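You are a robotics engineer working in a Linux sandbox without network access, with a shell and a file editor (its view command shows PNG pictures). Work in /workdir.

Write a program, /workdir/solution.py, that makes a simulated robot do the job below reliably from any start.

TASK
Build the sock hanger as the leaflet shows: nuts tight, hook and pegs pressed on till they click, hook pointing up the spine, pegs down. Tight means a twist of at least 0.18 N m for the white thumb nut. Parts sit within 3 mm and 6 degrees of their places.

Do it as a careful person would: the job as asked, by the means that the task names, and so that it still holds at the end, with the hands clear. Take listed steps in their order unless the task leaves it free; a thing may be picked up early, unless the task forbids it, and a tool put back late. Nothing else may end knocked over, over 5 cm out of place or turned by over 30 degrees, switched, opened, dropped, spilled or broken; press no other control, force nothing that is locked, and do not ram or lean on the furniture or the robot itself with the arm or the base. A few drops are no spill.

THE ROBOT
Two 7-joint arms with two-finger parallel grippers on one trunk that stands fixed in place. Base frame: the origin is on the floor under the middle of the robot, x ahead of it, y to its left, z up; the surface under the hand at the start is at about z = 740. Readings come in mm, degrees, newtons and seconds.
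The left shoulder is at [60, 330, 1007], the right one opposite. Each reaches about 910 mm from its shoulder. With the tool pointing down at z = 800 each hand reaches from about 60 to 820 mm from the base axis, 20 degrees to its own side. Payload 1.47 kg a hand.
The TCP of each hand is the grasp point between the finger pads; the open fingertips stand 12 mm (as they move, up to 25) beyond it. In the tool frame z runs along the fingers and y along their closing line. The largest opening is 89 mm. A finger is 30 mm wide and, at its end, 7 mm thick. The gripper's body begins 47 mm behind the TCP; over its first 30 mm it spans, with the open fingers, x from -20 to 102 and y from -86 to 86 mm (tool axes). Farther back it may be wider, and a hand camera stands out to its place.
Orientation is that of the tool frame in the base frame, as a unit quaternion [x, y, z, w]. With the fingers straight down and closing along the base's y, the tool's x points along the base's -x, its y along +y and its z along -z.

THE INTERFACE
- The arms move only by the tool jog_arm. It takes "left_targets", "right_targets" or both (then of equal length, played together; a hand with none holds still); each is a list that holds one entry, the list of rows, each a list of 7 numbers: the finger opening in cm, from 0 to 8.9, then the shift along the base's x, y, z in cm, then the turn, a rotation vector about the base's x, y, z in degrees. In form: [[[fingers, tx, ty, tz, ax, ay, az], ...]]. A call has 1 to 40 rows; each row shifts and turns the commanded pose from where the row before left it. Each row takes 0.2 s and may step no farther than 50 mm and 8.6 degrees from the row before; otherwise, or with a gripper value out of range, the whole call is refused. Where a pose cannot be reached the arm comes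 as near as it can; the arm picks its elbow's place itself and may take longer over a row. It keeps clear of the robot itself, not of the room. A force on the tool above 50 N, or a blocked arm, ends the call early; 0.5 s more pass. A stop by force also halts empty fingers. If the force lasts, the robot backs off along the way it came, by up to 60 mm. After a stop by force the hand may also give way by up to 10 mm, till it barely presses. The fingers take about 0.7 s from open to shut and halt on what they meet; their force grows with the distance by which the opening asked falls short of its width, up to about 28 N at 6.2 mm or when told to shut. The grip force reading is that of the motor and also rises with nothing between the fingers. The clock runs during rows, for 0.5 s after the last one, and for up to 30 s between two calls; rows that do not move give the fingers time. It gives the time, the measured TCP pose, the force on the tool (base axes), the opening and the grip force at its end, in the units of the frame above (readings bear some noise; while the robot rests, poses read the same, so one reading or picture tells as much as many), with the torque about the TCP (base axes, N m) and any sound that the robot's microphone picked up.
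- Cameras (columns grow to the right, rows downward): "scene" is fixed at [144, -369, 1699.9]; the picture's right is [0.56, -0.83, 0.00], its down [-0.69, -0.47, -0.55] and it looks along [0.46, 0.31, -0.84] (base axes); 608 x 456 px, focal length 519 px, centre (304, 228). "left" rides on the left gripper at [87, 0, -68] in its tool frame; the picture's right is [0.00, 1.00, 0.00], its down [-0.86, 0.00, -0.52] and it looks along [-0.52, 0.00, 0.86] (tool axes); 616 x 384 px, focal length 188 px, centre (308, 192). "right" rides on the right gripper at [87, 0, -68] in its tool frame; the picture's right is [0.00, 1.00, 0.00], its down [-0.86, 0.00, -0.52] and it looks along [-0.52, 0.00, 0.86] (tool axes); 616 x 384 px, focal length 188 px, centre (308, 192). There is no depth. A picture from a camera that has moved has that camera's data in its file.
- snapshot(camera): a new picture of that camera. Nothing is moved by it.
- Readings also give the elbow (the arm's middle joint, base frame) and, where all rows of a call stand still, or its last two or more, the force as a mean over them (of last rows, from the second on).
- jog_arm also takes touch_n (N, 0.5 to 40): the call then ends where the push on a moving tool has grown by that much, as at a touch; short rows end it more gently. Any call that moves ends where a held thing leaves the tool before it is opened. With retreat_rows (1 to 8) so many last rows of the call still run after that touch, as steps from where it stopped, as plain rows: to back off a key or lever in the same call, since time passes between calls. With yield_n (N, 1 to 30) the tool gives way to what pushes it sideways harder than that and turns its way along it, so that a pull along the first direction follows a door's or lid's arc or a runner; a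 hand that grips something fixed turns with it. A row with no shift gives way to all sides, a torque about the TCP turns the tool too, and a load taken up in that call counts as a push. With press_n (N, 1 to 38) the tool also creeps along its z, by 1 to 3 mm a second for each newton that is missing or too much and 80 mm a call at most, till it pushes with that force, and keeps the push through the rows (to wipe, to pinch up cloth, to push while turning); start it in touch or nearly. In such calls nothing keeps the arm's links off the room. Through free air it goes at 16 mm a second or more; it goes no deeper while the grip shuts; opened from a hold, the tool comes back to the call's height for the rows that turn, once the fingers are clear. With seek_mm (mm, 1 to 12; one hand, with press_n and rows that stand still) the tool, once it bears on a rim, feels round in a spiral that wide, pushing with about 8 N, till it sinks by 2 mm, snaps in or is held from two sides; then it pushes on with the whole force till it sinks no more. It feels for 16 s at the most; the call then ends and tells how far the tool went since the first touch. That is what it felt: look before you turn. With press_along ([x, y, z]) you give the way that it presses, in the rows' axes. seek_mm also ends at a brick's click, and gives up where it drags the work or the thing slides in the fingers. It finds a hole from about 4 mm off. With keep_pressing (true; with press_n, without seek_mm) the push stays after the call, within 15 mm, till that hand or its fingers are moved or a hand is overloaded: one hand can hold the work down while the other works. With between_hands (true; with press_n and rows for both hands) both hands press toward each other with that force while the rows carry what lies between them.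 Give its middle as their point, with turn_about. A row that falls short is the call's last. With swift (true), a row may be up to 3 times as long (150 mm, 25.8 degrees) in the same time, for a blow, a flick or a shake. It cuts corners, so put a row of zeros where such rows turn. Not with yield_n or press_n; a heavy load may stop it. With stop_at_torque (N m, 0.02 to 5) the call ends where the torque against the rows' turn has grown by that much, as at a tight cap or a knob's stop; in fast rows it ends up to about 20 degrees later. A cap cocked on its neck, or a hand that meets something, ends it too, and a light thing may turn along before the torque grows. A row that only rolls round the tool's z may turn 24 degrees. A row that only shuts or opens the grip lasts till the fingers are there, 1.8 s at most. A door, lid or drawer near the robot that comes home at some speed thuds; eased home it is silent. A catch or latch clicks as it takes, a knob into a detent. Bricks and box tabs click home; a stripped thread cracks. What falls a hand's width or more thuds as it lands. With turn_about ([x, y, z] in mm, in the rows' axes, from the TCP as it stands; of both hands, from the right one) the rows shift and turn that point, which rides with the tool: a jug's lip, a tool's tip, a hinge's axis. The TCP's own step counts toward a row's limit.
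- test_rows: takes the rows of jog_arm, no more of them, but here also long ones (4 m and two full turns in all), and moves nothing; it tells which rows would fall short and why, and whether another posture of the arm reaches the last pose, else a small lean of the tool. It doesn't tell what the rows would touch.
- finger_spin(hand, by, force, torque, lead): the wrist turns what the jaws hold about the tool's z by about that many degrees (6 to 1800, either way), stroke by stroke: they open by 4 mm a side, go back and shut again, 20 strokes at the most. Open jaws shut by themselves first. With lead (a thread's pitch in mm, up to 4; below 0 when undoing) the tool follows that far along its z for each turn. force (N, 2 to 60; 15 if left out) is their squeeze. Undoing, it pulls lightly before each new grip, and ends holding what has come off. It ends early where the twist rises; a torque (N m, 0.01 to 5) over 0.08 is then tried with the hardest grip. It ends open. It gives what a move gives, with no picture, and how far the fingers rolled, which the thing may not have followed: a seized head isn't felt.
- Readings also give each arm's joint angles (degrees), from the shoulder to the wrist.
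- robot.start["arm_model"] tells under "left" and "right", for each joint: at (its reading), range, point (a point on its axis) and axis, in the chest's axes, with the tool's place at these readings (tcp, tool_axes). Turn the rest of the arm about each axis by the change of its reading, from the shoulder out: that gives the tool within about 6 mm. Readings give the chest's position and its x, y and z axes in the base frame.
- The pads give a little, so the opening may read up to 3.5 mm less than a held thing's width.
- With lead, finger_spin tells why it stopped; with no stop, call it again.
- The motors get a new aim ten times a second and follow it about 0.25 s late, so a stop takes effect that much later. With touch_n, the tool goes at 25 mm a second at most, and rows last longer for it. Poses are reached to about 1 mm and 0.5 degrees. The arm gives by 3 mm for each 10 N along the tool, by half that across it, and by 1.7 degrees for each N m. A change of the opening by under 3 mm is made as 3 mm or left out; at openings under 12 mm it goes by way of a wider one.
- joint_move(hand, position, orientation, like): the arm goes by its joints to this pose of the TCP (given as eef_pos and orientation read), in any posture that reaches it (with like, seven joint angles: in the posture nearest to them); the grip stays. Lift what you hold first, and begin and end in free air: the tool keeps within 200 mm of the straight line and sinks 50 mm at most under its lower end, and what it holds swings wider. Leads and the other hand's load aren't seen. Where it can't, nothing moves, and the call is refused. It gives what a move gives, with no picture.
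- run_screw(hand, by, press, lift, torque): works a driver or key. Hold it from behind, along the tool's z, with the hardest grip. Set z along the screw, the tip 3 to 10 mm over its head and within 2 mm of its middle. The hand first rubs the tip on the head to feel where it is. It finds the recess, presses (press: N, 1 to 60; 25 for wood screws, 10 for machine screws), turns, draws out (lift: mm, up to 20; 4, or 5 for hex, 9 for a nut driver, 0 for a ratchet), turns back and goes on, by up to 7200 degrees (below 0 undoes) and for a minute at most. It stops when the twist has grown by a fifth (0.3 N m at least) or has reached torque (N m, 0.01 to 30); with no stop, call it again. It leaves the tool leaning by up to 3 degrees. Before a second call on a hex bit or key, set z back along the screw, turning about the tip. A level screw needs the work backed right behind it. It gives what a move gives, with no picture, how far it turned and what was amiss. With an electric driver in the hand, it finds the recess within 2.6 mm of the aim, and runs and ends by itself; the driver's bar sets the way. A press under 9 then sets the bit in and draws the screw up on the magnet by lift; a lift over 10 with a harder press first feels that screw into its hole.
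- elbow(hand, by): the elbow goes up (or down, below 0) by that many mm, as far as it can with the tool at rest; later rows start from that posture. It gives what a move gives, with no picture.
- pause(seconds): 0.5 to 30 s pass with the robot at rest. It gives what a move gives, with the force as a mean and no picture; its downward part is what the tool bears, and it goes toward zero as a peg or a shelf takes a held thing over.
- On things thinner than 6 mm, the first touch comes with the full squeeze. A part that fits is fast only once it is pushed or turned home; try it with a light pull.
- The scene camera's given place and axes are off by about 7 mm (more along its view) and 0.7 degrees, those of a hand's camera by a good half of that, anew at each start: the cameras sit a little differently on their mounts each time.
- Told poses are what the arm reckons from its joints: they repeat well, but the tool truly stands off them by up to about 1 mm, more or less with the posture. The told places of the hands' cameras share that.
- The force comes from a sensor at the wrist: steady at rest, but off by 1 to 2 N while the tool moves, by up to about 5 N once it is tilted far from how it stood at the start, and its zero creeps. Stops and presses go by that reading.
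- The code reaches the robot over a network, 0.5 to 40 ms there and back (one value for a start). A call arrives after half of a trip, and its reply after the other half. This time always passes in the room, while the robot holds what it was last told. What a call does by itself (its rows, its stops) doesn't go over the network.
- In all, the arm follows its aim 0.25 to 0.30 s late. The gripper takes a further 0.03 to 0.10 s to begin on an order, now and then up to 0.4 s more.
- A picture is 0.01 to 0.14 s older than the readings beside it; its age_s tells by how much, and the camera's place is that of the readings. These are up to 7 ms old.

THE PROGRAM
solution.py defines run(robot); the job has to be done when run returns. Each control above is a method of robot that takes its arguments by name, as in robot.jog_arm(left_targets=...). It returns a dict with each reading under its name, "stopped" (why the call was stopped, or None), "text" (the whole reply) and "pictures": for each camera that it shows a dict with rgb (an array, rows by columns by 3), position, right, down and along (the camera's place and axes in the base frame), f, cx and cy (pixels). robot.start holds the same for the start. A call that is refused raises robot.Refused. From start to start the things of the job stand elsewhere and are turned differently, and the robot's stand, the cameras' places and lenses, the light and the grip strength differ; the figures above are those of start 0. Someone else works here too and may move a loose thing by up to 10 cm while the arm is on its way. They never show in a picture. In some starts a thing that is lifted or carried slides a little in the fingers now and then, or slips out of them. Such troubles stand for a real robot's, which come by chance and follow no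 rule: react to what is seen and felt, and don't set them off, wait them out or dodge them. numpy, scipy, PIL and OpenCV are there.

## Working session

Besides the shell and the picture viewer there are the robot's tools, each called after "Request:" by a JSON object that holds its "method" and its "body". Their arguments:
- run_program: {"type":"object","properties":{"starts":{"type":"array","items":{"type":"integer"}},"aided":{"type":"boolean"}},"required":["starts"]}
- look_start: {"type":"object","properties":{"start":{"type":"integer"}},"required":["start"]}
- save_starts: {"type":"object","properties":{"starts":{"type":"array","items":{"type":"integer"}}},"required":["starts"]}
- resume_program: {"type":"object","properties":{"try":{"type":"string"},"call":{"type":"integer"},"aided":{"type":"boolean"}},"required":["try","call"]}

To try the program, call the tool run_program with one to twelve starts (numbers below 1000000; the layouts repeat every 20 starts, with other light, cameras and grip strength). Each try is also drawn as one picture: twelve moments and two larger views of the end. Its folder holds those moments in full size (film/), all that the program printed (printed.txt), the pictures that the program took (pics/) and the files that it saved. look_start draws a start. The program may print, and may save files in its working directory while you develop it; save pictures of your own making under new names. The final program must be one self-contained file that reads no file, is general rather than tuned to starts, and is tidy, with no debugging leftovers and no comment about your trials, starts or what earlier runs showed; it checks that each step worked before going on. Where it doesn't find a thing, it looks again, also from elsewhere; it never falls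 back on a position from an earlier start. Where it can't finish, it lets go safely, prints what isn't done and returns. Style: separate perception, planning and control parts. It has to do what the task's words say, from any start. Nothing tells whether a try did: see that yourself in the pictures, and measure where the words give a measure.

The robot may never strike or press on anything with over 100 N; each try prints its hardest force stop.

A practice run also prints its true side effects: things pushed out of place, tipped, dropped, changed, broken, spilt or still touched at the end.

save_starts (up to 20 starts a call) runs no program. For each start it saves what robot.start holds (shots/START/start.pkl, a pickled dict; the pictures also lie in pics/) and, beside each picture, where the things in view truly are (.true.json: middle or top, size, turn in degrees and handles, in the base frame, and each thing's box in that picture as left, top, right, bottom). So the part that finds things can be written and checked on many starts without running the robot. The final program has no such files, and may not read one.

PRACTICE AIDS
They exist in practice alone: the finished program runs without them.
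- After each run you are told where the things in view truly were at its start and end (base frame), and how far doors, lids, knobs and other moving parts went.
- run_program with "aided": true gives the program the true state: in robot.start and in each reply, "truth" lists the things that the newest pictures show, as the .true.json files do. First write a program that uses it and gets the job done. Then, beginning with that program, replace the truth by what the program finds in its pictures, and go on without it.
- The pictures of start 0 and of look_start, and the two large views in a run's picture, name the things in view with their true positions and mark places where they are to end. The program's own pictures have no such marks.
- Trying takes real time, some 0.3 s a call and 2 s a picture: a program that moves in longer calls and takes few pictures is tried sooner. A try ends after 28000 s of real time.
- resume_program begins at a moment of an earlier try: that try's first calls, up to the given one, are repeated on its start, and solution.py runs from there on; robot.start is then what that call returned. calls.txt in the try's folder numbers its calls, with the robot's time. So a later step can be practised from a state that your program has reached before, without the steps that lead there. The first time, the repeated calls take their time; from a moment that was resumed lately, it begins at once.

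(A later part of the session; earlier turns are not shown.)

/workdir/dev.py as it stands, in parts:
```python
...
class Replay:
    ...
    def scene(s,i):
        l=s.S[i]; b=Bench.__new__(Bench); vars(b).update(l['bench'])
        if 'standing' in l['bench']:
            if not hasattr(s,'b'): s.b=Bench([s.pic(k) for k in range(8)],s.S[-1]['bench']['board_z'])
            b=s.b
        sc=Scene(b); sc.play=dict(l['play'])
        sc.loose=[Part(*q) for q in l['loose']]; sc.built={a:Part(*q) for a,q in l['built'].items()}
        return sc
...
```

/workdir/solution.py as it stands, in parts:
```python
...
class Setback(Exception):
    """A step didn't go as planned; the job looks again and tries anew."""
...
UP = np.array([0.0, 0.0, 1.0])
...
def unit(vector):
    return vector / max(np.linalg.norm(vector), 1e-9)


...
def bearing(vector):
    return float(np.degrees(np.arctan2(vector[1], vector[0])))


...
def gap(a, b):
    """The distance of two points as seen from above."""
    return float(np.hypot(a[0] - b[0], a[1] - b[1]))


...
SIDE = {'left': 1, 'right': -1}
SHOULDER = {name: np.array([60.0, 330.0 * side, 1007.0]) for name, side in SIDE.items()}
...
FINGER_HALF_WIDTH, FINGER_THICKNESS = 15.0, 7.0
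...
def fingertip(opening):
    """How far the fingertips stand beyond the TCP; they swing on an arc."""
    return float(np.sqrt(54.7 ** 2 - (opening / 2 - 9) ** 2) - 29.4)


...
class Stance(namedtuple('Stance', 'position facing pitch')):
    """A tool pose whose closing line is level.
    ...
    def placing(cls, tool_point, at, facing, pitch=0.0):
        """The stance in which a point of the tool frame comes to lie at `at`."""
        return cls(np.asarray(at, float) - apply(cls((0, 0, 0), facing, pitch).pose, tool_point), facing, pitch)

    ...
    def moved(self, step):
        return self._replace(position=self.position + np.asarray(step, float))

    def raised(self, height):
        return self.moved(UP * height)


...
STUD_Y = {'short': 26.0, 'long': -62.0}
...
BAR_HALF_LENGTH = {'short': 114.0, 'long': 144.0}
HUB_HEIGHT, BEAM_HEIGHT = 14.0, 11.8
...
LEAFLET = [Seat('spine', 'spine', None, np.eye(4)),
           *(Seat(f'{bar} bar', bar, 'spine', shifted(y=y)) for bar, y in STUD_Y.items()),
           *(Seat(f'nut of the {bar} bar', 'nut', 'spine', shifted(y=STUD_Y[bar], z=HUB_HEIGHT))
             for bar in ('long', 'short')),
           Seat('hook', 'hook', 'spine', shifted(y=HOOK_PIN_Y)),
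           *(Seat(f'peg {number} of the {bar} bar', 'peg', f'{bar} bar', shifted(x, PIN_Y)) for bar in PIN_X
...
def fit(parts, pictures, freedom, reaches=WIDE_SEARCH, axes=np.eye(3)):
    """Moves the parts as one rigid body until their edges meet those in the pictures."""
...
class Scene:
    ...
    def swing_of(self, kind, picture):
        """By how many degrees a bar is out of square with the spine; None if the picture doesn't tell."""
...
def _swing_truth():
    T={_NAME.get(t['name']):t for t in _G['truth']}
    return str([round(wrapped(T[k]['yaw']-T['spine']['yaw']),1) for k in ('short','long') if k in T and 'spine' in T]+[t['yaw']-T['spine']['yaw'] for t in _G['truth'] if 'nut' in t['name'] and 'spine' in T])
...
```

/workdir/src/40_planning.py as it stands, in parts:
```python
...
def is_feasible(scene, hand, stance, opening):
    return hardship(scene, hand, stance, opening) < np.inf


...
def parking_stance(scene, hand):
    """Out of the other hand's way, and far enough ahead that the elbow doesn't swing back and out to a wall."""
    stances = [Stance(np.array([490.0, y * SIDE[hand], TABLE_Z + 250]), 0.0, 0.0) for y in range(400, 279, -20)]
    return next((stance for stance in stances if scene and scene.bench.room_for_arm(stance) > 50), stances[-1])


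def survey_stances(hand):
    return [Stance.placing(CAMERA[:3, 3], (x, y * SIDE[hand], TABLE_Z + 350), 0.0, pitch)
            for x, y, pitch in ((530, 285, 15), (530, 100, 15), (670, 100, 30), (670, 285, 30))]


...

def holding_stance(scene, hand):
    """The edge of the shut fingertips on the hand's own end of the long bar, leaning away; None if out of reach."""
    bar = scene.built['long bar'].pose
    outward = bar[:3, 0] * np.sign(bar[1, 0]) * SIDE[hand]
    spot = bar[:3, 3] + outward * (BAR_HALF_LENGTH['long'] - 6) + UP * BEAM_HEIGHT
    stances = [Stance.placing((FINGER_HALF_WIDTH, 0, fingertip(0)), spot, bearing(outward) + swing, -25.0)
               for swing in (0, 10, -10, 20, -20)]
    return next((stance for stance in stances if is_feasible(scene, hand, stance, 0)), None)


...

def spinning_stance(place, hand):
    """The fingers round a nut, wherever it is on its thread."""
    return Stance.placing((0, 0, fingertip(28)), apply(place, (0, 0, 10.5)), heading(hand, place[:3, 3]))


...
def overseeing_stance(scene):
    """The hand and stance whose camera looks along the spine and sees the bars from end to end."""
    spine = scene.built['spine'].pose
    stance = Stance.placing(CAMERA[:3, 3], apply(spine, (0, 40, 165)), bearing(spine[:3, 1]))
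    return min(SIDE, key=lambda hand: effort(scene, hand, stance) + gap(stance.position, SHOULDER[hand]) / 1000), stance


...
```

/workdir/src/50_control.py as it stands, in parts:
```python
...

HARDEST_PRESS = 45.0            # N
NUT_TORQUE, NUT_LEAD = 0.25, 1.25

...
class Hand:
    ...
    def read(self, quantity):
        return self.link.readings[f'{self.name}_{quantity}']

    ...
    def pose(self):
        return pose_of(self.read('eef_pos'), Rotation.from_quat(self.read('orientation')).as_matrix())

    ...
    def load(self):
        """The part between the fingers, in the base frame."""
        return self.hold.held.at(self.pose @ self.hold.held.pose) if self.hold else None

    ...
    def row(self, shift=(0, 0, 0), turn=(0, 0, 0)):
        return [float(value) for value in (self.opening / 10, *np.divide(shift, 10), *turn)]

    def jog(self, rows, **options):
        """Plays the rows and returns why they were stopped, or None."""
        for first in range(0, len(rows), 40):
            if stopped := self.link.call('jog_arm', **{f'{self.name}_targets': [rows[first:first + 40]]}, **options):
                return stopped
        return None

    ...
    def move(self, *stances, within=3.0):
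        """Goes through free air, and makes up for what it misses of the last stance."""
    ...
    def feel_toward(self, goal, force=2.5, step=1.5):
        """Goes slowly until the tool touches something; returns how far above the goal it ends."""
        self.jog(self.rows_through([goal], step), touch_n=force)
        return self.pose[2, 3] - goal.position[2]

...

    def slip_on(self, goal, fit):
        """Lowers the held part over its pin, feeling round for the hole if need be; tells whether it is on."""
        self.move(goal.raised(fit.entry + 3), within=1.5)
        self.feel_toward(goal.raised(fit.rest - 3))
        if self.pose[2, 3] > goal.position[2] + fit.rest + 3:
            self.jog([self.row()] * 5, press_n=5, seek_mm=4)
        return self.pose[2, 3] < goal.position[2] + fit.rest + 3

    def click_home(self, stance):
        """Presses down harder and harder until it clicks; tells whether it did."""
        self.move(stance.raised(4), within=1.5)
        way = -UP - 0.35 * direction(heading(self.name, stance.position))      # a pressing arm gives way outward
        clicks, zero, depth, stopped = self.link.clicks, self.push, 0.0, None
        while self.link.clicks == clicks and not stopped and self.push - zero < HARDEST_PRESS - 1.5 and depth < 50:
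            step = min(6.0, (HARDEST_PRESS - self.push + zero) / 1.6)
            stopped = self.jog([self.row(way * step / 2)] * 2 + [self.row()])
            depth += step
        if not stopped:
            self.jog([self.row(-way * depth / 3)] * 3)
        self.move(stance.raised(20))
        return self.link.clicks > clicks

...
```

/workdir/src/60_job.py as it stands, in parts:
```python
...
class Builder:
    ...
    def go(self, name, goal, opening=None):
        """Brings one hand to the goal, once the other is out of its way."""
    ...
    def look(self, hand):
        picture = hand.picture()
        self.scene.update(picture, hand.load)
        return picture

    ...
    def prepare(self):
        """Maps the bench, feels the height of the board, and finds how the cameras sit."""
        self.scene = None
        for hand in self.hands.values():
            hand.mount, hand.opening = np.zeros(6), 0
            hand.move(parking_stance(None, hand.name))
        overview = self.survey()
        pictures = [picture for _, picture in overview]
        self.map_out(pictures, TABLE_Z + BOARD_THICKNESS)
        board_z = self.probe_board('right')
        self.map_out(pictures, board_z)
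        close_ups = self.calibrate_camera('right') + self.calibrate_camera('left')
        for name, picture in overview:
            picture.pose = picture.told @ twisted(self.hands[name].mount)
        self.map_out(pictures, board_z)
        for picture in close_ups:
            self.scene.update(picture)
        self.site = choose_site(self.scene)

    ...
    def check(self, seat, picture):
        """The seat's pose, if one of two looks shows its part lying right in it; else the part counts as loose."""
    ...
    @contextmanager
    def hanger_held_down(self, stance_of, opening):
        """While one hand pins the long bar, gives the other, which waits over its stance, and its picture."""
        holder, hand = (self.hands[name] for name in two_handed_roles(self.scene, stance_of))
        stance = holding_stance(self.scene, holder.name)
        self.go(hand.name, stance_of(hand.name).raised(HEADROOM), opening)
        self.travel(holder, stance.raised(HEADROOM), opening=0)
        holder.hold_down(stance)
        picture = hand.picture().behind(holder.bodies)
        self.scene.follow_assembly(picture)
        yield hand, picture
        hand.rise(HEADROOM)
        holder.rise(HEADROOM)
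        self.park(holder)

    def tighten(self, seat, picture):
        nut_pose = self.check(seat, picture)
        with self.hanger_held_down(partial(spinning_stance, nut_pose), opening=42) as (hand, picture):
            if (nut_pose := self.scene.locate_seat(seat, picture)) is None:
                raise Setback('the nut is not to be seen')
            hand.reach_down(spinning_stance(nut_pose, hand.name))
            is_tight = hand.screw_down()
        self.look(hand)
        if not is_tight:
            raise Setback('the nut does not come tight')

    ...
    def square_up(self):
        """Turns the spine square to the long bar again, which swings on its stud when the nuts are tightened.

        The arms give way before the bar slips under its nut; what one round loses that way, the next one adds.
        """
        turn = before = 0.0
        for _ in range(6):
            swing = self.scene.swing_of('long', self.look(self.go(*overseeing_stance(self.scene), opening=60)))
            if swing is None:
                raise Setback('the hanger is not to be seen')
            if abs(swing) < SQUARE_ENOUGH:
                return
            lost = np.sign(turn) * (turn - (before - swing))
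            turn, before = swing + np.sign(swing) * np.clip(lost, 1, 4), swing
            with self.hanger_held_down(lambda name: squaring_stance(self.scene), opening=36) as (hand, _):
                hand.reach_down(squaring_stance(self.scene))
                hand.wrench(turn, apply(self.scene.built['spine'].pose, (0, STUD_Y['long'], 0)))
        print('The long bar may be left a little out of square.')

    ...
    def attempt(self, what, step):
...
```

```bash
cd /workdir && head -12 runs/024_start44/trace.txt | cut -c1-250; ls runs/024_start44 runs/024_start44/pics | head -20
```

```text
    0.0 > prepare ()
    5.4   #1 jog_arm left 24  [489.5,280.7,990.4] F [0.5,-0.3,0.3] w 0.0 q [32,-9,-24,122,-4,66,10]    
    7.9   #2 jog_arm right 24  [417.5,-482.8,1068.3] F [-1.7,-2.9,-0.1] w 0.0 q [-31,-20,3,121,8,76,91]  stopped in row 10 (right hand): the force on the tool passed its limit at 78 N (the readings are from after th  
    7.9 ! prepare the right hand was stopped in row 10 (right hand): the force on the tool passed its limit at 78 N (the readings are from after the stop); the commanded pose is now the measured one
    7.9 > prepare ()
    8.8   #3 jog_arm left 2  [490.0,279.6,990.5] F [0.4,-0.1,0.2] w 0.0 q [32,-8,-24,122,-4,66,10]    
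   10.0   #4 jog_arm right 17  [414.9,-484.1,1067.5] F [-4.7,-0.1,-0.7] w 0.0 q [-30,-19,0,120,10,78,80]  stopped in row 4 (right hand): the force on the tool passed its limit at 71 N (the readings are from after the  
   10.0 ! prepare the right hand was stopped in row 4 (right hand): the force on the tool passed its limit at 71 N (the readings are from after the stop); the commanded pose is now the measured one
   10.0 > prepare ()
   11.0   #5 jog_arm left 2  [490.0,278.5,989.8] F [0.3,0.1,0.4] w 0.0 q [32,-8,-24,122,-4,66,10]    
   12.2   #6 jog_arm right 15  [413.1,-489.0,1066.4] F [-3.2,-3.2,-1.3] w 0.0 q [-28,-18,-2,119,10,79,71]  stopped in row 4 (right hand): the force on the tool passed its limit at 62 N (the readings are from after the  
   12.2 ! prepare the right hand was stopped in row 4 (right hand): the force on the tool passed its limit at 62 N (the readings are from after the stop); the commanded pose is now the measured one
runs/024_start44:
calls.txt
film
film.png
pics
printed.txt
shots.pkl
solution.py
trace.txt

runs/024_start44/pics:
000_left.json
000_left.png
000_right.json
000_right.png
000_scene.json
000_scene.png
```

View /workdir/runs/024_start44/film.png

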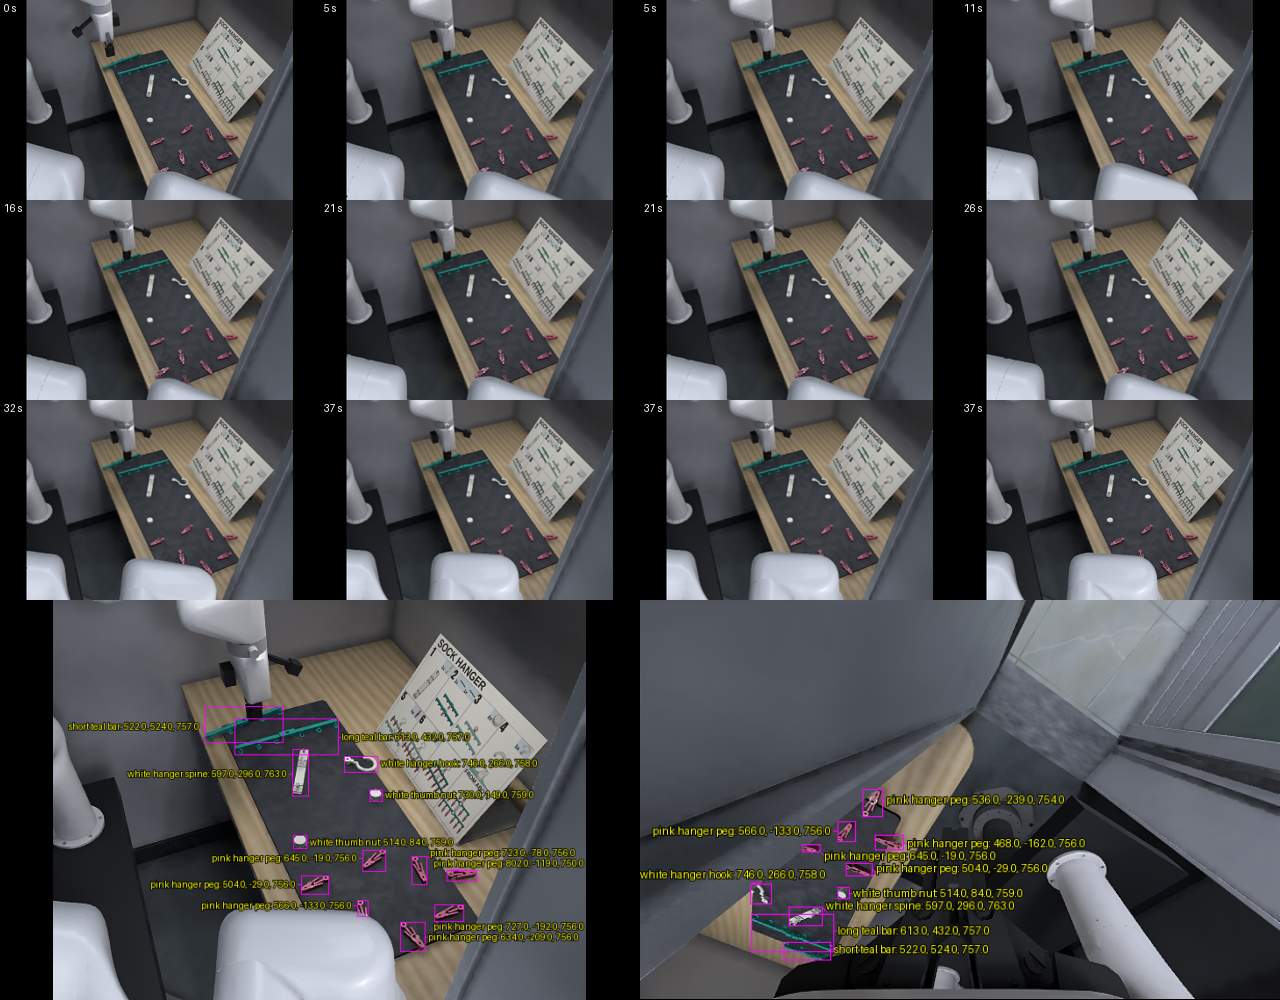

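```bash
cd /workdir && ls shots | tr '\n' ' '; python - <<'EOF'
import pickle,glob,numpy as np
from scipy.spatial.transform import Rotation
for s in sorted(int(d.split('/')[1]) for d in glob.glob('shots/*')):
    r=pickle.load(open(f'shots/{s}/start.pkl','rb')); o=[]
    for h in ('left','right'):
        R=Rotation.from_quat(r[h+'_orientation']).as_matrix()
        o.append(f"{h[0]} {np.round(r[h+'_eef_pos']).astype(int)} f{np.degrees(np.arctan2(R[1,0],R[0,0])):.0f} e{np.round(r[h+'_elbow']).astype(int)[:2]}")
    print(s,*o)
EOF
for d in runs/02[014]_start*; do echo -n "$(basename $d|cut -c10-):$(grep -m1 '#2 jog' $d/trace.txt | awk '{print $5}') "; done
```

```text
0 1 10 11 12 13 14 15 16 17 18 19 2 3 4 5 6 7 8 9 0 l [ 382   86 1089] f180 e[ 46 348] r [ 446 -271 1012] f180 e[  87 -502]
1 l [ 462  268 1000] f180 e[ 90 478] r [ 446 -123 1011] f-180 e[  76 -331]
2 l [ 442  272 1029] f180 e[ 60 464] r [ 425 -185 1032] f180 e[  83 -442]
3 l [471 195 998] f180 e[ 74 339] r [ 413 -210 1052] f180 e[  73 -467]
4 l [ 350  176 1096] f180 e[ 18 436] r [457 -72 995] f180 e[ 103 -302]
5 l [ 389   43 1066] f180 e[ 64 320] r [ 398 -386 1092] f180 e[  21 -198]
6 l [ 445  127 1061] f180 e[ 72 334] r [ 556 -341  996] f-180 e[ 155 -487]
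7 l [451 105 991] f180 e[ 85 314] r [ 414 -336 1031] f180 e[  17 -181]
8 l [ 456  193 1042] f180 e[ 78 392] r [ 528 -210  994] f180 e[ 170 -441]
9 l [ 466  262 1012] f-180 e[ 94 471] r [ 440 -144 1007] f180 e[  94 -392]
10 l [ 450  106 1024] f180 e[ 81 317] r [ 374 -272 1066] f180 e[  33 -516]
11 l [ 371  278 1096] f180 e[  3 475] r [ 451 -104  994] f-180 e[  86 -315]
12 l [456  86 988] f-180 e[ 97 306] r [ 391 -248 1066] f180 e[  50 -497]
13 l [ 446  124 1046] f180 e[ 73 333] r [ 380 -264 1066] f-180 e[  41 -511]
14 l [ 411  213 1030] f180 e[ 19 381] r [ 413 -210 1049] f180 e[  74 -467]
15 l [ 425  183 1075] f180 e[ 39 364] r [ 438 -153 1012] f180 e[  93 -402]
16 l [457  70 998] f180 e[103 302] r [ 362 -289 1092] f180 e[  33 -530]
17 l [ 446  269 1071] f-180 e[ 55 434] r [ 428 -175  999] f180 e[  88 -429]
18 l [ 458   65 1012] f180 e[105 300] r [ 460 -404  990] f-180 e[  62 -261]
19 l [ 442  263 1012] f180 e[ 67 467] r [ 427 -178 1063] f-180 e[  87 -436]
0:24 12:24 15:24 16:24 17:24 18:24 3:24 4:24 5:24 6:24 7:24 8:24 21:24 22:24 25:24 27:24 29:24 30:24 31:24 33:24 34:24 35:24 36:24 39:24 30:24 31:24 34:24 40:24 43:24 44:24 45:24 46:24 48:24 52:24 57:24 58:24 
```

```bash
cd /workdir && python - <<'EOF'
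import json,glob,numpy as np,os
from scipy.spatial.transform import Rotation
CAM=np.array([87,0,-68.])
rows=[]
for d in glob.glob('runs/0[12]*_start*'):
    s=int(d.split('start')[1])
    if s<20 or s in [r[0] for r in rows]: continue
    o=[]
    for h in ('left','right'):
        f=f'{d}/pics/000_{h}.json'
        if not os.path.exists(f): continue
        j=json.load(open(f)); 
        p=np.array(j['position']); a=np.array(j['along'])
        fac=np.degrees(np.arctan2(-a[1],-a[0]))
        tcp=p-87*np.array([np.cos(np.radians(fac)),np.sin(np.radians(fac)),0])-[0,0,68]
        o.append(f"{h[0]} {tcp.round().astype(int)} f{fac:.0f}")
    rows.append((s,o))
for s,o in sorted(rows): print(s,s%20,*o)
EOF
grep -n "walls\|def room" src/30_perception.py | head -30
```

```text
21 1 l [ 392  247 1045] f-180 r [ 449 -114 1042] f-180
22 2 l [ 425  184 1078] f-180 r [ 431 -170 1051] f-180
25 5 l [ 388   62 1075] f-180 r [ 406 -348 1052] f-180
27 7 l [ 387   60 1067] f-180 r [ 394 -356 1071] f-180
29 9 l [ 360  152 1084] f-180 r [ 433 -162 1068] f-180
30 10 l [462  43 999] f180 r [ 442 -303 1013] f180
31 11 l [453 345 987] f180 r [ 451 -107 1011] f180
33 13 l [ 488   85 1073] f180 r [ 425 -261 1095] f-180
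34 14 l [ 435  160 1056] f180 r [ 376 -114 1087] f180
35 15 l [500 197 993] f-180 r [ 447 -121 1054] f180
36 16 l [ 510   88 1022] f-180 r [ 367 -281 1092] f-180
39 19 l [ 402  229 1088] f180 r [ 417 -204 1044] f180
40 0 l [ 372  121 1075] f-180 r [ 438 -240 1060] f-180
43 3 l [ 447  125 1032] f-180 r [ 403 -229 1045] f-180
44 4 l [ 406  226 1096] f-180 r [ 392 -555 1100] f-180
45 5 l [ 389   39 1077] f180 r [ 451 -400 1070] f180
46 6 l [ 429  177 1061] f180 r [ 401 -231 1095] f-180
48 8 l [ 442  135 1016] f180 r [ 349 -608 1040] f180
52 12 l [ 381   90 1089] f-180 r [ 414 -208 1090] f180
57 17 l [ 389  249 1096] f-180 r [ 380  -93 1075] f-180
58 18 l [ 389   50 1057] f180 r [ 401 -353 1044] f-180
391:    """The wooden table, the dark board on it, and what stands in the hands' way: leaflet and side walls."""
418:        self.walls = [np.r_[-normal, (np.vstack(top) @ normal[:2]).max()][None]
436:    def room(self, points):
437:        """The least distance of the points from leaflet and walls."""
438:        return min(outside(planes, points).min() for planes in self.leaflets + self.walls)
440:    def room_for_arm(self, stance):
441:        """About how far the forearm's bulge stays from the walls; the elbow swings the way the wrist leans."""
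443:        return min(outside(planes, wrist).min() for planes in self.walls) - FOREARM_BULGE
```

Request:
{"method": "save_starts", "body": {"starts": [44]}}

```text
shots/44: start.pkl, pics/000_scene.true.json, pics/000_right.true.json, pics/000_left.true.json
```

```bash
cd /workdir && n=$(grep -n "> tighten" runs/024_start58/trace.txt | head -1 | cut -d: -f1); sed -n "$n,$((n+42))p" runs/024_start58/trace.txt | sed -E 's/ +/ /g' | cut -c1-235
```

```text
 310.5 > tighten ( nut of the long bar )
 310.5 = locate_seat ( nut of the long bar ) -> [493.2,-2.7,763.8,-90.1] 
 310.5 = misfit (nut [493.2,-2.7,763.8,-90.1] ) -> (0.04 0.00) 
 312.7 #155 jog_arm left 2 [492.9,-2.7,846.0] F [0.5,0.5,0.0] w 40.0 q [52,23,-15,108,8,49,-6] 
 316.3 #156 jog_arm right 15 [491.5,-138.2,836.4] F [-0.3,0.3,-0.5] w 0.0 q [15,9,2,132,41,38,75] 
 316.3 > hold_down (right [492.3,-137.5,790.2]f-90p-25)
 317.2 #157 jog_arm right 2 [493.1,-137.4,796.3] F [0.1,0.5,-0.4] w 0.0 q [15,15,3,132,44,34,70] 
 318.7 #158 jog_arm right 5 {'press_n': 10, 'press_along': [0, 0, -1], 'keep_pressing': True} [494.2,-136.8,790.3] F [-2.6,-0.2,9.8] w 0.0 q [15,16,3,132,45,33,69] 
 318.7 < hold_down -> None 
 318.7 #159 picture 39 left
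 318.7 = locate_seat ( nut of the long bar ) -> [493.6,-1.9,763.8,-90.2] 
 320.9 #160 jog_arm left 2 [493.5,-1.6,820.9] F [0.5,0.5,0.2] w 40.0 q [51,26,-15,109,9,46,-6] 
 322.6 #161 jog_arm left 6 {'touch_n': 4} [493.7,-2.3,799.6] F [0.5,0.2,0.4] w 40.0 q [51,28,-14,110,9,44,-6] 
 322.6 = feel_toward (left [493.6,-1.9,799.4]f-37p0) -> 0.18 
 322.6 > screw_down (left)
 384.9 #162 finger_spin left 0 {'by': 1080, 'force': 15, 'torque': 0.25, 'lead': 1.25} [492.9,-1.0,797.3] F [0.2,0.3,0.2] w 40.7 q [-1,35,43,109,-32,48,-158] 1080.0
 444.6 #163 finger_spin left 0 {'by': 1080, 'force': 15, 'torque': 0.25, 'lead': 1.25} [491.3,-1.5,796.4] F [0.2,0.5,0.0] w 40.7 q [-5,38,47,109,-36,49,-167] 910.0
 468.3 #164 finger_spin left 0 {'by': 1080, 'force': 15, 'torque': 0.25, 'lead': 1.25} [491.3,-1.4,796.5] F [0.2,0.2,-0.3] w 40.7 q [3,33,37,110,-27,45,-113] the twist at the wrist rose to the torque asked for 140.0
 468.3 < screw_down -> True 
 469.5 #165 jog_arm left 3 [491.2,-1.0,843.0] F [0.3,0.1,-0.3] w 40.7 q [2,28,40,109,-23,51,-116] 
 470.6 #166 jog_arm right 3 [492.9,-137.6,831.1] F [-0.2,0.2,-0.7] w 0.0 q [15,10,2,132,41,38,74] 
 471.5 #167 jog_arm right 2 [495.1,-136.0,836.0] F [0.1,0.4,-0.6] w 0.0 q [15,10,2,131,40,39,75] 
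 472.5 #168 jog_arm right 2 [495.1,-135.9,849.4] F [0.0,0.3,-0.7] w 0.0 q [15,8,1,131,38,40,77] 
 472.5 > swing_to (right [495.1,-135.9,849.4]f270p-25)
 473.8 #169 joint_move right 0 [495.3,-136.6,849.4] F [-0.2,0.1,-0.7] w 0.0 q [42,9,-26,130,44,43,73] 
 473.8 < swing_to -> None 
 477.4 #170 jog_arm right 15 [490.1,-399.3,989.3] F [-0.1,0.1,-0.5] w 0.0 q [29,-9,-36,121,-6,66,-5] 
 477.4 #171 picture 40 left
 477.4 scene frame[0.2,0.5,0.3] err[-0.3,2.0,-0.7,2.1]tt0 play[-2.3,0.1]
 477.4 < tighten -> None 
 477.4 < build -> None 
 477.4 > build ( nut of the short bar)
 477.4 = next_part ( nut of the short bar [556.0,0.0,749.8,-90.0] ) -> (<nut [676,149,759] y-37 t0> [581.7,-1.9,763.8,-89.9]) 
 477.4 > take ( <nut [676,149,759] y-37 t0> [581.7,-1.9,763.8,-89.9])
 479.8 #172 jog_arm left 2 [491.8,-1.4,876.7] F [0.3,0.4,-0.1] w 40.7 q [1,25,42,107,-20,56,-117] 
 479.8 > swing_to (left [491.8,-1.4,876.7]f191p-0)
 481.6 #173 joint_move left 0 [492.2,-1.1,876.6] F [0.1,0.0,-0.5] w 40.7 q [46,20,-10,108,4,53,-134] 
 481.6 < swing_to -> None 
 484.9 #174 jog_arm left 14 [675.5,148.8,826.1] F [0.2,0.1,-0.6] w 40.7 q [34,45,-25,79,20,60,-76] 
 484.9 #175 picture 41 left
 484.9 > examine ( <nut [676,149,759] y-37 t0> )
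 484.9 > aim_at ( [675.56,149.09,758.85] )
 488.6 #176 jog_arm left 15 [663.7,60.8,819.7] F [0.1,0.4,-0.2] w 0.0 q [49,54,-40,72,35,66,20] 
```

View /workdir/runs/024_start58/film.png

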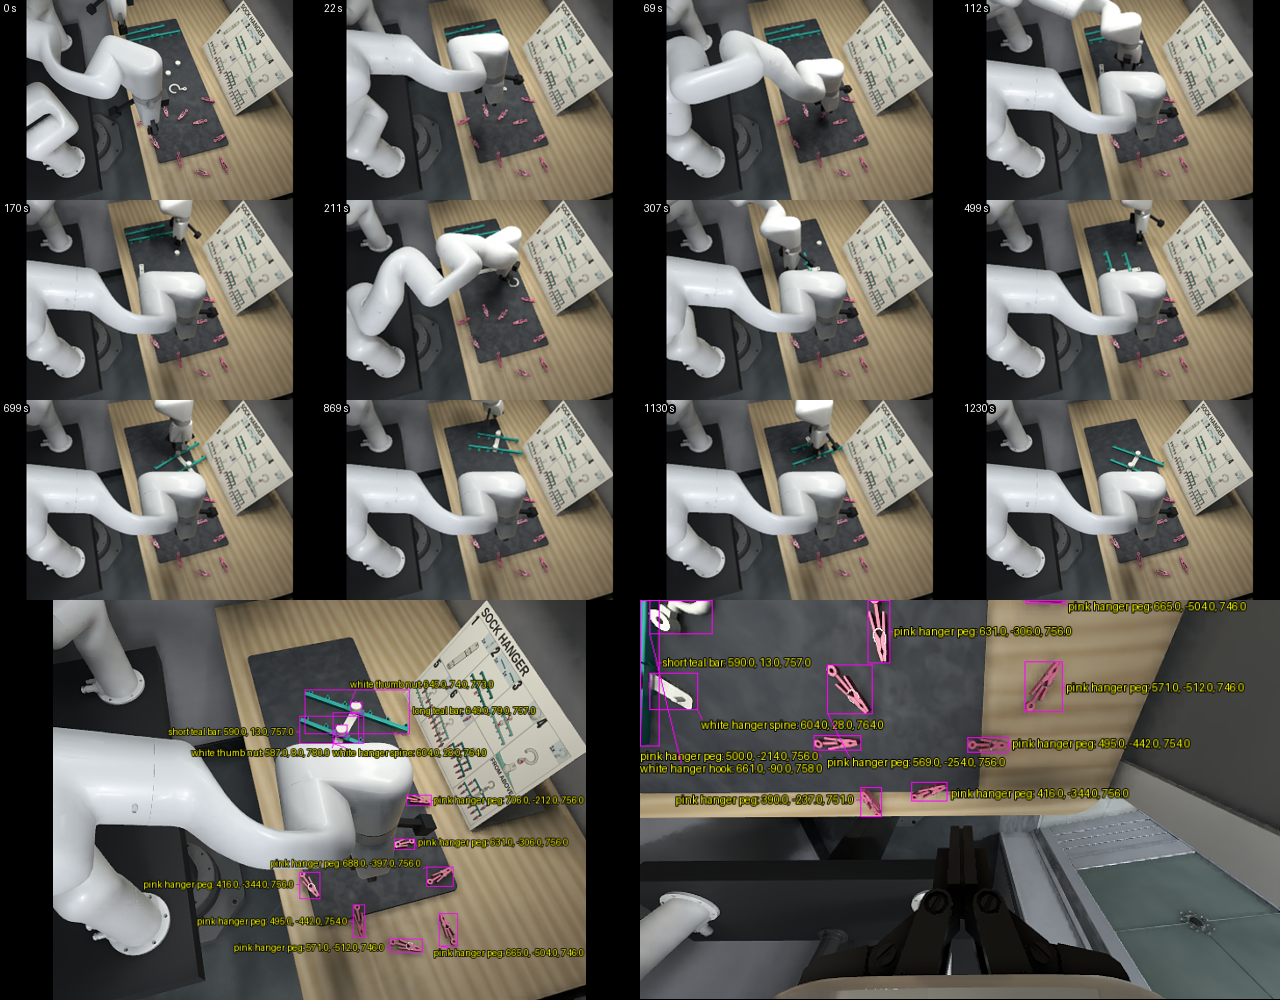

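```bash
cd /workdir && n=$(grep -n "#179 " runs/024_start58/trace.txt | head -1 | cut -d: -f1); sed -n "$n,$((n+105))p" runs/024_start58/trace.txt | sed -E 's/ q \[[^]]*\]//; s/ +/ /g' | grep -v "aim_at\|< examine  -> None$" | cut -c1-200
```

```text
 492.3 #179 picture 43 left
 492.3 = find_attitude ( <nut [676,149,759] y144 t0> ( )) -> True merit1.70
 492.3 < examine -> None <nut [676,149,759] y144 t0> err[-0.2,-0.7,-0.2,0.0]tt0 agr0.70
 498.7 #180 jog_arm left 19 [675.0,149.1,826.8] F [0.1,0.2,-0.4] w 40.0 
 498.7 #181 picture 44 left
 498.7 > examine ( <nut [676,149,759] y144 t0> )
 498.7 < examine -> None <nut [676,149,759] y149 t0> err[0.3,-0.6,-0.2,0.0]tt0 agr0.74
 498.7 > grasp (left <hold left g7 [676.3,149.4,780.0]f-16p0 c-0.6 fits>)
 501.1 #182 jog_arm left 2 [676.6,149.6,800.9] F [0.2,0.2,-0.3] w 40.0 
 502.8 #183 jog_arm left 6 {'touch_n': 4} [676.2,149.6,780.0] F [0.0,0.3,-0.1] w 40.0 
 502.8 = feel_toward (left [676.3,149.4,780.0]f-16p0) -> 0.04 
 503.9 #184 jog_arm left 1 [676.3,149.6,781.1] F [0.2,0.2,-0.2] w 26.7 
 505.1 #185 jog_arm left 3 [676.0,149.9,826.9] F [0.2,0.1,-0.3] w 26.7 
 505.1 < grasp -> None 
 505.1 < take -> left 
 505.1 > put_in ( left nut of the short bar)
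 505.1 > line_up ( left nut of the short bar)
 507.1 #186 jog_arm left 7 [582.0,-2.1,820.8] F [0.3,0.2,-0.2] w 26.5 
 507.1 #187 picture 45 left
 507.1 scene frame[-0.2,-3.2,-0.0] err[-0.5,-1.2,-0.7,2.1]tt0 play[-2.3,0.2]
 507.1 = locate_seat ( nut of the short bar ) -> [581.2,-5.3,763.8,-90.0] 
 507.1 < line_up -> [581.1,-5.3,794.0]f-33p0 
 507.1 > slip_on (left [581.1,-5.3,794.0]f-33p0 (13 7.20))
 509.2 #188 jog_arm left 2 [580.4,-4.8,809.6] F [0.5,0.5,-0.2] w 26.5 
 510.5 #189 jog_arm left 8 {'touch_n': 2.5} [580.7,-5.8,807.8] F [0.3,0.2,-0.1] w 26.5 stopped in row 4 (left hand): the force on the tool changed by as much as was asked; the commanded pose now li 
 510.5 = feel_toward (left [581.1,-5.3,798.2]f-33p0) -> 9.60 
 527.6 #190 jog_arm left 5 {'press_n': 5, 'seek_mm': 4} [581.9,-5.9,807.4] F [1.8,-0.3,3.4] w 26.5 
 527.6 < slip_on -> False 
 527.6 > line_up ( left nut of the short bar)
 528.6 #191 jog_arm left 2 [579.6,-5.2,817.2] F [0.4,0.2,-1.4] w 26.5 
 529.5 #192 jog_arm left 2 [581.6,-4.9,821.6] F [0.2,0.2,-1.4] w 26.5 
 529.5 #193 picture 46 left
 529.5 = locate_seat ( nut of the short bar ) -> None 
 529.5 ! line_up the seat is not to be seen or not free
 529.5 ! put_in the seat is not to be seen or not free
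 529.5 ! build the seat is not to be seen or not free
 529.5 > recover ()
 529.5 > lay_down ( left [581.66,-4.90,800.45])
 529.5 = resting_place ( <nut [582,-5,800] y132 t0> <hold left g7 [676.3,149.4,780.0]f-16p0 c-0.6 fits> [556.0,0.0,749.8,-90.0] [581.66,-4.90,800.45]) -> [644.9,74.9,780.0]f60p0 
 535.9 #194 jog_arm left 17 [645.2,75.1,825.7] F [-0.2,0.0,-1.4] w 26.5 
 535.9 > set_down (left [644.9,74.9,780.0]f60p0)
 536.9 #195 jog_arm left 2 [647.2,74.3,802.1] F [-4.7,1.5,20.4] w 26.5 
 537.8 #196 jog_arm left 2 [648.3,74.4,791.0] F [-2.4,0.9,24.7] w 26.5 
 538.8 #197 jog_arm left 2 [648.3,74.4,790.9] F [2.9,-0.7,27.9] w 26.5 
 539.9 #198 jog_arm left 10 {'touch_n': 2.5} [647.9,74.6,788.9] F [-1.0,0.6,1.4] w 26.5 stopped in row 3 (left hand): the force on the tool changed by as much as was asked; the commanded pose now li 
 539.9 = feel_toward (left [644.9,74.9,777.0]f60p0) -> 11.88 
 539.9 < set_down -> 8.88 
 540.9 #199 jog_arm left 1 [648.7,74.2,788.0] F [0.1,-0.4,0.1] w 39.6 
 542.0 #200 jog_arm left 3 [648.7,74.6,834.8] F [-0.1,0.0,-0.3] w 39.6 
 542.0 < lay_down -> None 
 542.0 #201 picture 47 left
 542.0 < recover -> None 
 542.0 > build ( nut of the short bar)
 542.0 = next_part ( nut of the short bar [556.0,0.0,749.8,-90.0] ) -> (<nut [640,62,759] y-48 t0> [581.5,-5.1,763.8,-89.9]) 
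 542.0 > take ( <nut [640,62,759] y-48 t0> [581.5,-5.1,763.8,-89.9])
 545.9 #202 jog_arm left 4 [640.3,62.0,825.4] F [0.1,0.2,-0.1] w 39.6 
 545.9 #203 picture 48 left
 545.9 > examine ( <nut [641,64,759] y-50 t0> )
 551.4 #204 jog_arm left 14 [563.0,40.6,824.3] F [0.2,0.0,0.2] w 0.0 
 551.4 #205 picture 49 left
 555.0 #206 jog_arm left 15 [567.6,30.5,824.4] F [-0.3,0.3,-0.3] w 0.0 
 555.0 #207 picture 50 left
 555.0 = find_attitude ( <nut [646,73,781] y44 t87> ( )) -> True merit0.99
 555.0 < examine -> None <nut [646,73,781] y44 t87> err[-0.8,-0.7,0.6,0.0]tt0 agr0.25
 561.2 #208 jog_arm left 8 [654.0,80.9,847.4] F [-0.1,0.2,-0.4] w 40.0 
 561.2 #209 picture 51 left
 561.2 > examine ( <nut [646,73,781] y44 t87> )
 561.2 < examine -> None <nut [647,74,781] y51 t87> err[-0.4,-0.3,0.6,0.0]tt0 agr0.34
 561.2 > grasp (left <hold left g6 [652.8,81.5,800.7]f51p0 c9.0 relay>)
 565.0 #210 jog_arm left 2 [652.2,81.5,822.6] F [0.1,0.3,-0.4] w 40.0 
 566.7 #211 jog_arm left 6 {'touch_n': 4} [653.1,81.4,800.2] F [0.2,0.2,-0.5] w 40.0 
 566.7 = feel_toward (left [652.8,81.5,800.7]f51p0) -> -0.51 
 567.9 #212 jog_arm left 1 [653.1,81.1,800.7] F [0.2,-0.1,-0.1] w 27.6 
 569.0 #213 jog_arm left 3 [653.5,81.4,846.7] F [0.2,0.2,-1.3] w 27.6 
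 569.0 < grasp -> None 
 569.0 < take -> left 
 569.0 > lay_down ( left [581.47,-5.13,763.85])
 569.0 = resting_place ( <nut [647,74,827] y51 t87> <hold left g6 [652.8,81.5,800.7]f51p0 c9.0 relay> [556.0,0.0,749.8,-90.0] [581.47,-5.13,763.85]) -> [648.1,86.6,780.3]f-105p60 
 577.2 #214 jog_arm left 34 [647.9,86.0,827.5] F [-0.1,-0.1,0.6] w 26.7 
 577.2 > set_down (left [648.1,86.6,780.3]f-105p60)
 578.2 #215 jog_arm left 2 [649.2,85.8,796.5] F [-4.6,1.7,16.8] w 26.5 
 579.1 #216 jog_arm left 2 [649.4,85.7,796.5] F [-7.4,2.9,28.9] w 26.5 
 580.1 #217 jog_arm left 2 [649.6,85.9,788.7] F [-3.9,1.9,31.5] w 26.5 
 581.2 #218 jog_arm left 8 {'touch_n': 2.5} [650.5,86.3,788.9] F [-1.0,1.2,2.9] w 26.5 stopped in row 3 (left hand): the force on the tool changed by as much as was asked; the commanded pose now li 
 581.2 = feel_toward (left [648.1,86.6,777.3]f-105p60) -> 11.55 
 581.2 < set_down -> 8.55 
 583.0 #219 jog_arm left 1 [650.4,86.4,788.7] F [0.0,0.4,0.0] w 40.7 
 584.1 #220 jog_arm left 3 [650.4,86.2,834.5] F [0.1,0.0,-0.3] w 40.7 
 584.1 < lay_down -> None 
 584.1 = next_part ( nut of the short bar [556.0,0.0,749.8,-90.0] ) -> (<nut [647,75,759] y-105 t0> [581.5,-5.1,763.8,-89.9]) 
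 584.1 > take ( <nut [647,75,759] y-105 t0> [581.5,-5.1,763.8,-89.9])
 588.2 #221 jog_arm left 16 [647.0,74.3,825.1] F [0.0,0.1,-0.2] w 40.7 
 588.2 #222 picture 52 left
 588.2 > examine ( <nut [633,79,759] y69 t0> )
 593.0 #223 jog_arm left 9 [567.0,125.8,824.8] F [0.2,0.5,0.0] w 0.0 
 593.0 #224 picture 53 left
 595.8 #225 jog_arm left 11 [553.5,96.2,823.9] F [0.1,0.3,-0.1] w 0.0 
 595.8 #226 picture 54 left
```

```bash
cd /workdir && rm -rf src_024 && cp -r src src_024 && python - <<'EOF'
def sub(f,a,b):
    f='src/'+f; s=open(f).read(); assert s.count(a)==1,(f,a,s.count(a)); open(f,'w').write(s.replace(a,b))
def between(f,a,b,new):
    f='src/'+f; s=open(f).read(); i=s.index(a); j=s.index(b,i); open(f,'w').write(s[:i]+new+s[j:])
sub('40_planning.py','''def survey_stances(hand):''','''def way_in(hand, start):
    """The way to the parking stance; a hand that starts far out may be behind the end of a wall, and goes round it."""
    parking = parking_stance(None, hand)
    beyond = max(0, SIDE[hand] * (start.position[1] - parking.position[1]))
    back = start.moved(-X * min(beyond / 5, 30))
    return back, back.moved(-Y * SIDE[hand] * beyond), parking


def survey_stances(hand):''')
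sub('60_job.py',"hand.move(parking_stance(None, hand.name))","hand.move(*way_in(hand.name, hand.stance))")
between('40_planning.py','def holding_stance(','def spinning_stance(','''def holding_stance(scene, hand, kind, work):
    """The edge of the shut fingertips on the hand's own end of a bar, leaning away from the work; None if too far."""
    bar = scene.built[f'{kind} bar'].pose
    outward = bar[:3, 0] * np.sign(bar[1, 0]) * SIDE[hand]
    spot = bar[:3, 3] + outward * (BAR_HALF_LENGTH[kind] - 6) + UP * BEAM_HEIGHT
    away = bearing(outward + unit(spot - work.position))
    stances = [Stance.placing((FINGER_HALF_WIDTH, 0, fingertip(0)), spot, away + swing, -25.0)
               for swing in (0, 10, -10, 20, -20, 30, -30)]
    return next((stance for stance in stances if is_feasible(scene, hand, stance, 0)), None)


def two_handed_roles(scene, kind, stance_of):
    """The hand that pins a bar of the hanger and the one that works, in the stance that `stance_of` gives it."""
    roles = [(holder, worker) for holder, worker in (('right', 'left'), ('left', 'right'))
             if holding_stance(scene, holder, kind, stance_of(worker))
             and is_feasible(scene, worker, stance_of(worker), 0)]
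    if not roles:
        raise Setback('the hands cannot both get at the hanger')
    return min(roles, key=lambda role: gap(stance_of(role[1]).position, SHOULDER[role[1]]) - 60 * (role[1] == 'left'))


''')
between('60_job.py','    def hanger_held_down(','        self.go(hand.name, stance_of','''    def hanger_held_down(self, bar, stance_of, opening):
        """While one hand pins that bar, gives the other, which waits over its stance, and its picture."""
        holder, hand = (self.hands[name] for name in two_handed_roles(self.scene, bar, stance_of))
        stance = holding_stance(self.scene, holder.name, bar, stance_of(hand.name))
''')
sub('60_job.py','''    def tighten(self, seat, picture):
        nut_pose = self.check(seat, picture)
        with self.hanger_held_down(partial(spinning_stance, nut_pose), opening=42) as (hand, picture):
''','''    def tighten(self, seat, picture):
        """Spins a nut tight. The other bar is the one pinned: a bar that bears the twist is clamped askew."""
        nut_pose = self.check(seat, picture)
        other_bar = next(bar for bar, y in STUD_Y.items() if y != seat.place[1, 3])
        with self.hanger_held_down(other_bar, partial(spinning_stance, nut_pose), opening=42) as (hand, picture):
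''')
sub('60_job.py',"with self.hanger_held_down(lambda name","with self.hanger_held_down('long', lambda name")
between('50_control.py','    def slip_on(','    def click_home(','''    def slip_on(self, goal, fit):
        """Lowers the held part over its pin, feeling round for the hole if need be; tells whether it is on."""
        self.move(goal.raised(fit.entry + 3), within=1.5)
        unloaded = self.push
        self.feel_toward(goal.raised(fit.rest - 3))
        if self.pose[2, 3] > goal.position[2] + fit.rest + 3:
            self.jog([self.row()] * 5, press_n=5, seek_mm=4)
        return self.pose[2, 3] < goal.position[2] + fit.rest + 3 or self.has_caught(unloaded)

    def has_caught(self, unloaded):
        """Whether a light pull brings the hanger along, as it does with a nut that has slid down in the fingers."""
        stance = self.stance
        self.jog([self.row(UP * 9)] + [self.row()] * 5)
        if unloaded - self.push < FRAME_WEIGHT / 2:
            return False
        self.feel_toward(stance.raised(-2))
        return True

''')
sub('50_control.py',"HARDEST_PRESS = 45.0            # N\n","HARDEST_PRESS, FRAME_WEIGHT = 45.0, 1.2         # N\n")
EOF
cat build.sh; cat > cut.py <<'EOF'
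def _cut_run(self):
    self.attempt('bench', self.prepare)
    for n,seat in enumerate(LEAFLET[:5]):
        if not self.attempt(seat.name, partial(self.build, seat)): break
        if n>=2:
            picture=self.look(self.go(*overseeing_stance(self.scene), opening=60))
            print(seat.name,[None if (v:=self.scene.swing_of(k,picture)) is None else round(v,2) for k in ('short','long')],_swing_truth())
    self.attempt('hands', self.withdraw)
Builder.run=_cut_run
EOF
./build.sh dbg && cat cut.py >> solution.py
```

```text
#!/bin/bash
cd /workdir; cat src/*.py > solution.py
[ "$1" = dbg ] && cat dbg_tail.py >> solution.py
[ -n "$2" ] && echo "$2" >> solution.py
python3 -c "import solution" && wc -l solution.py
2332 solution.py
```

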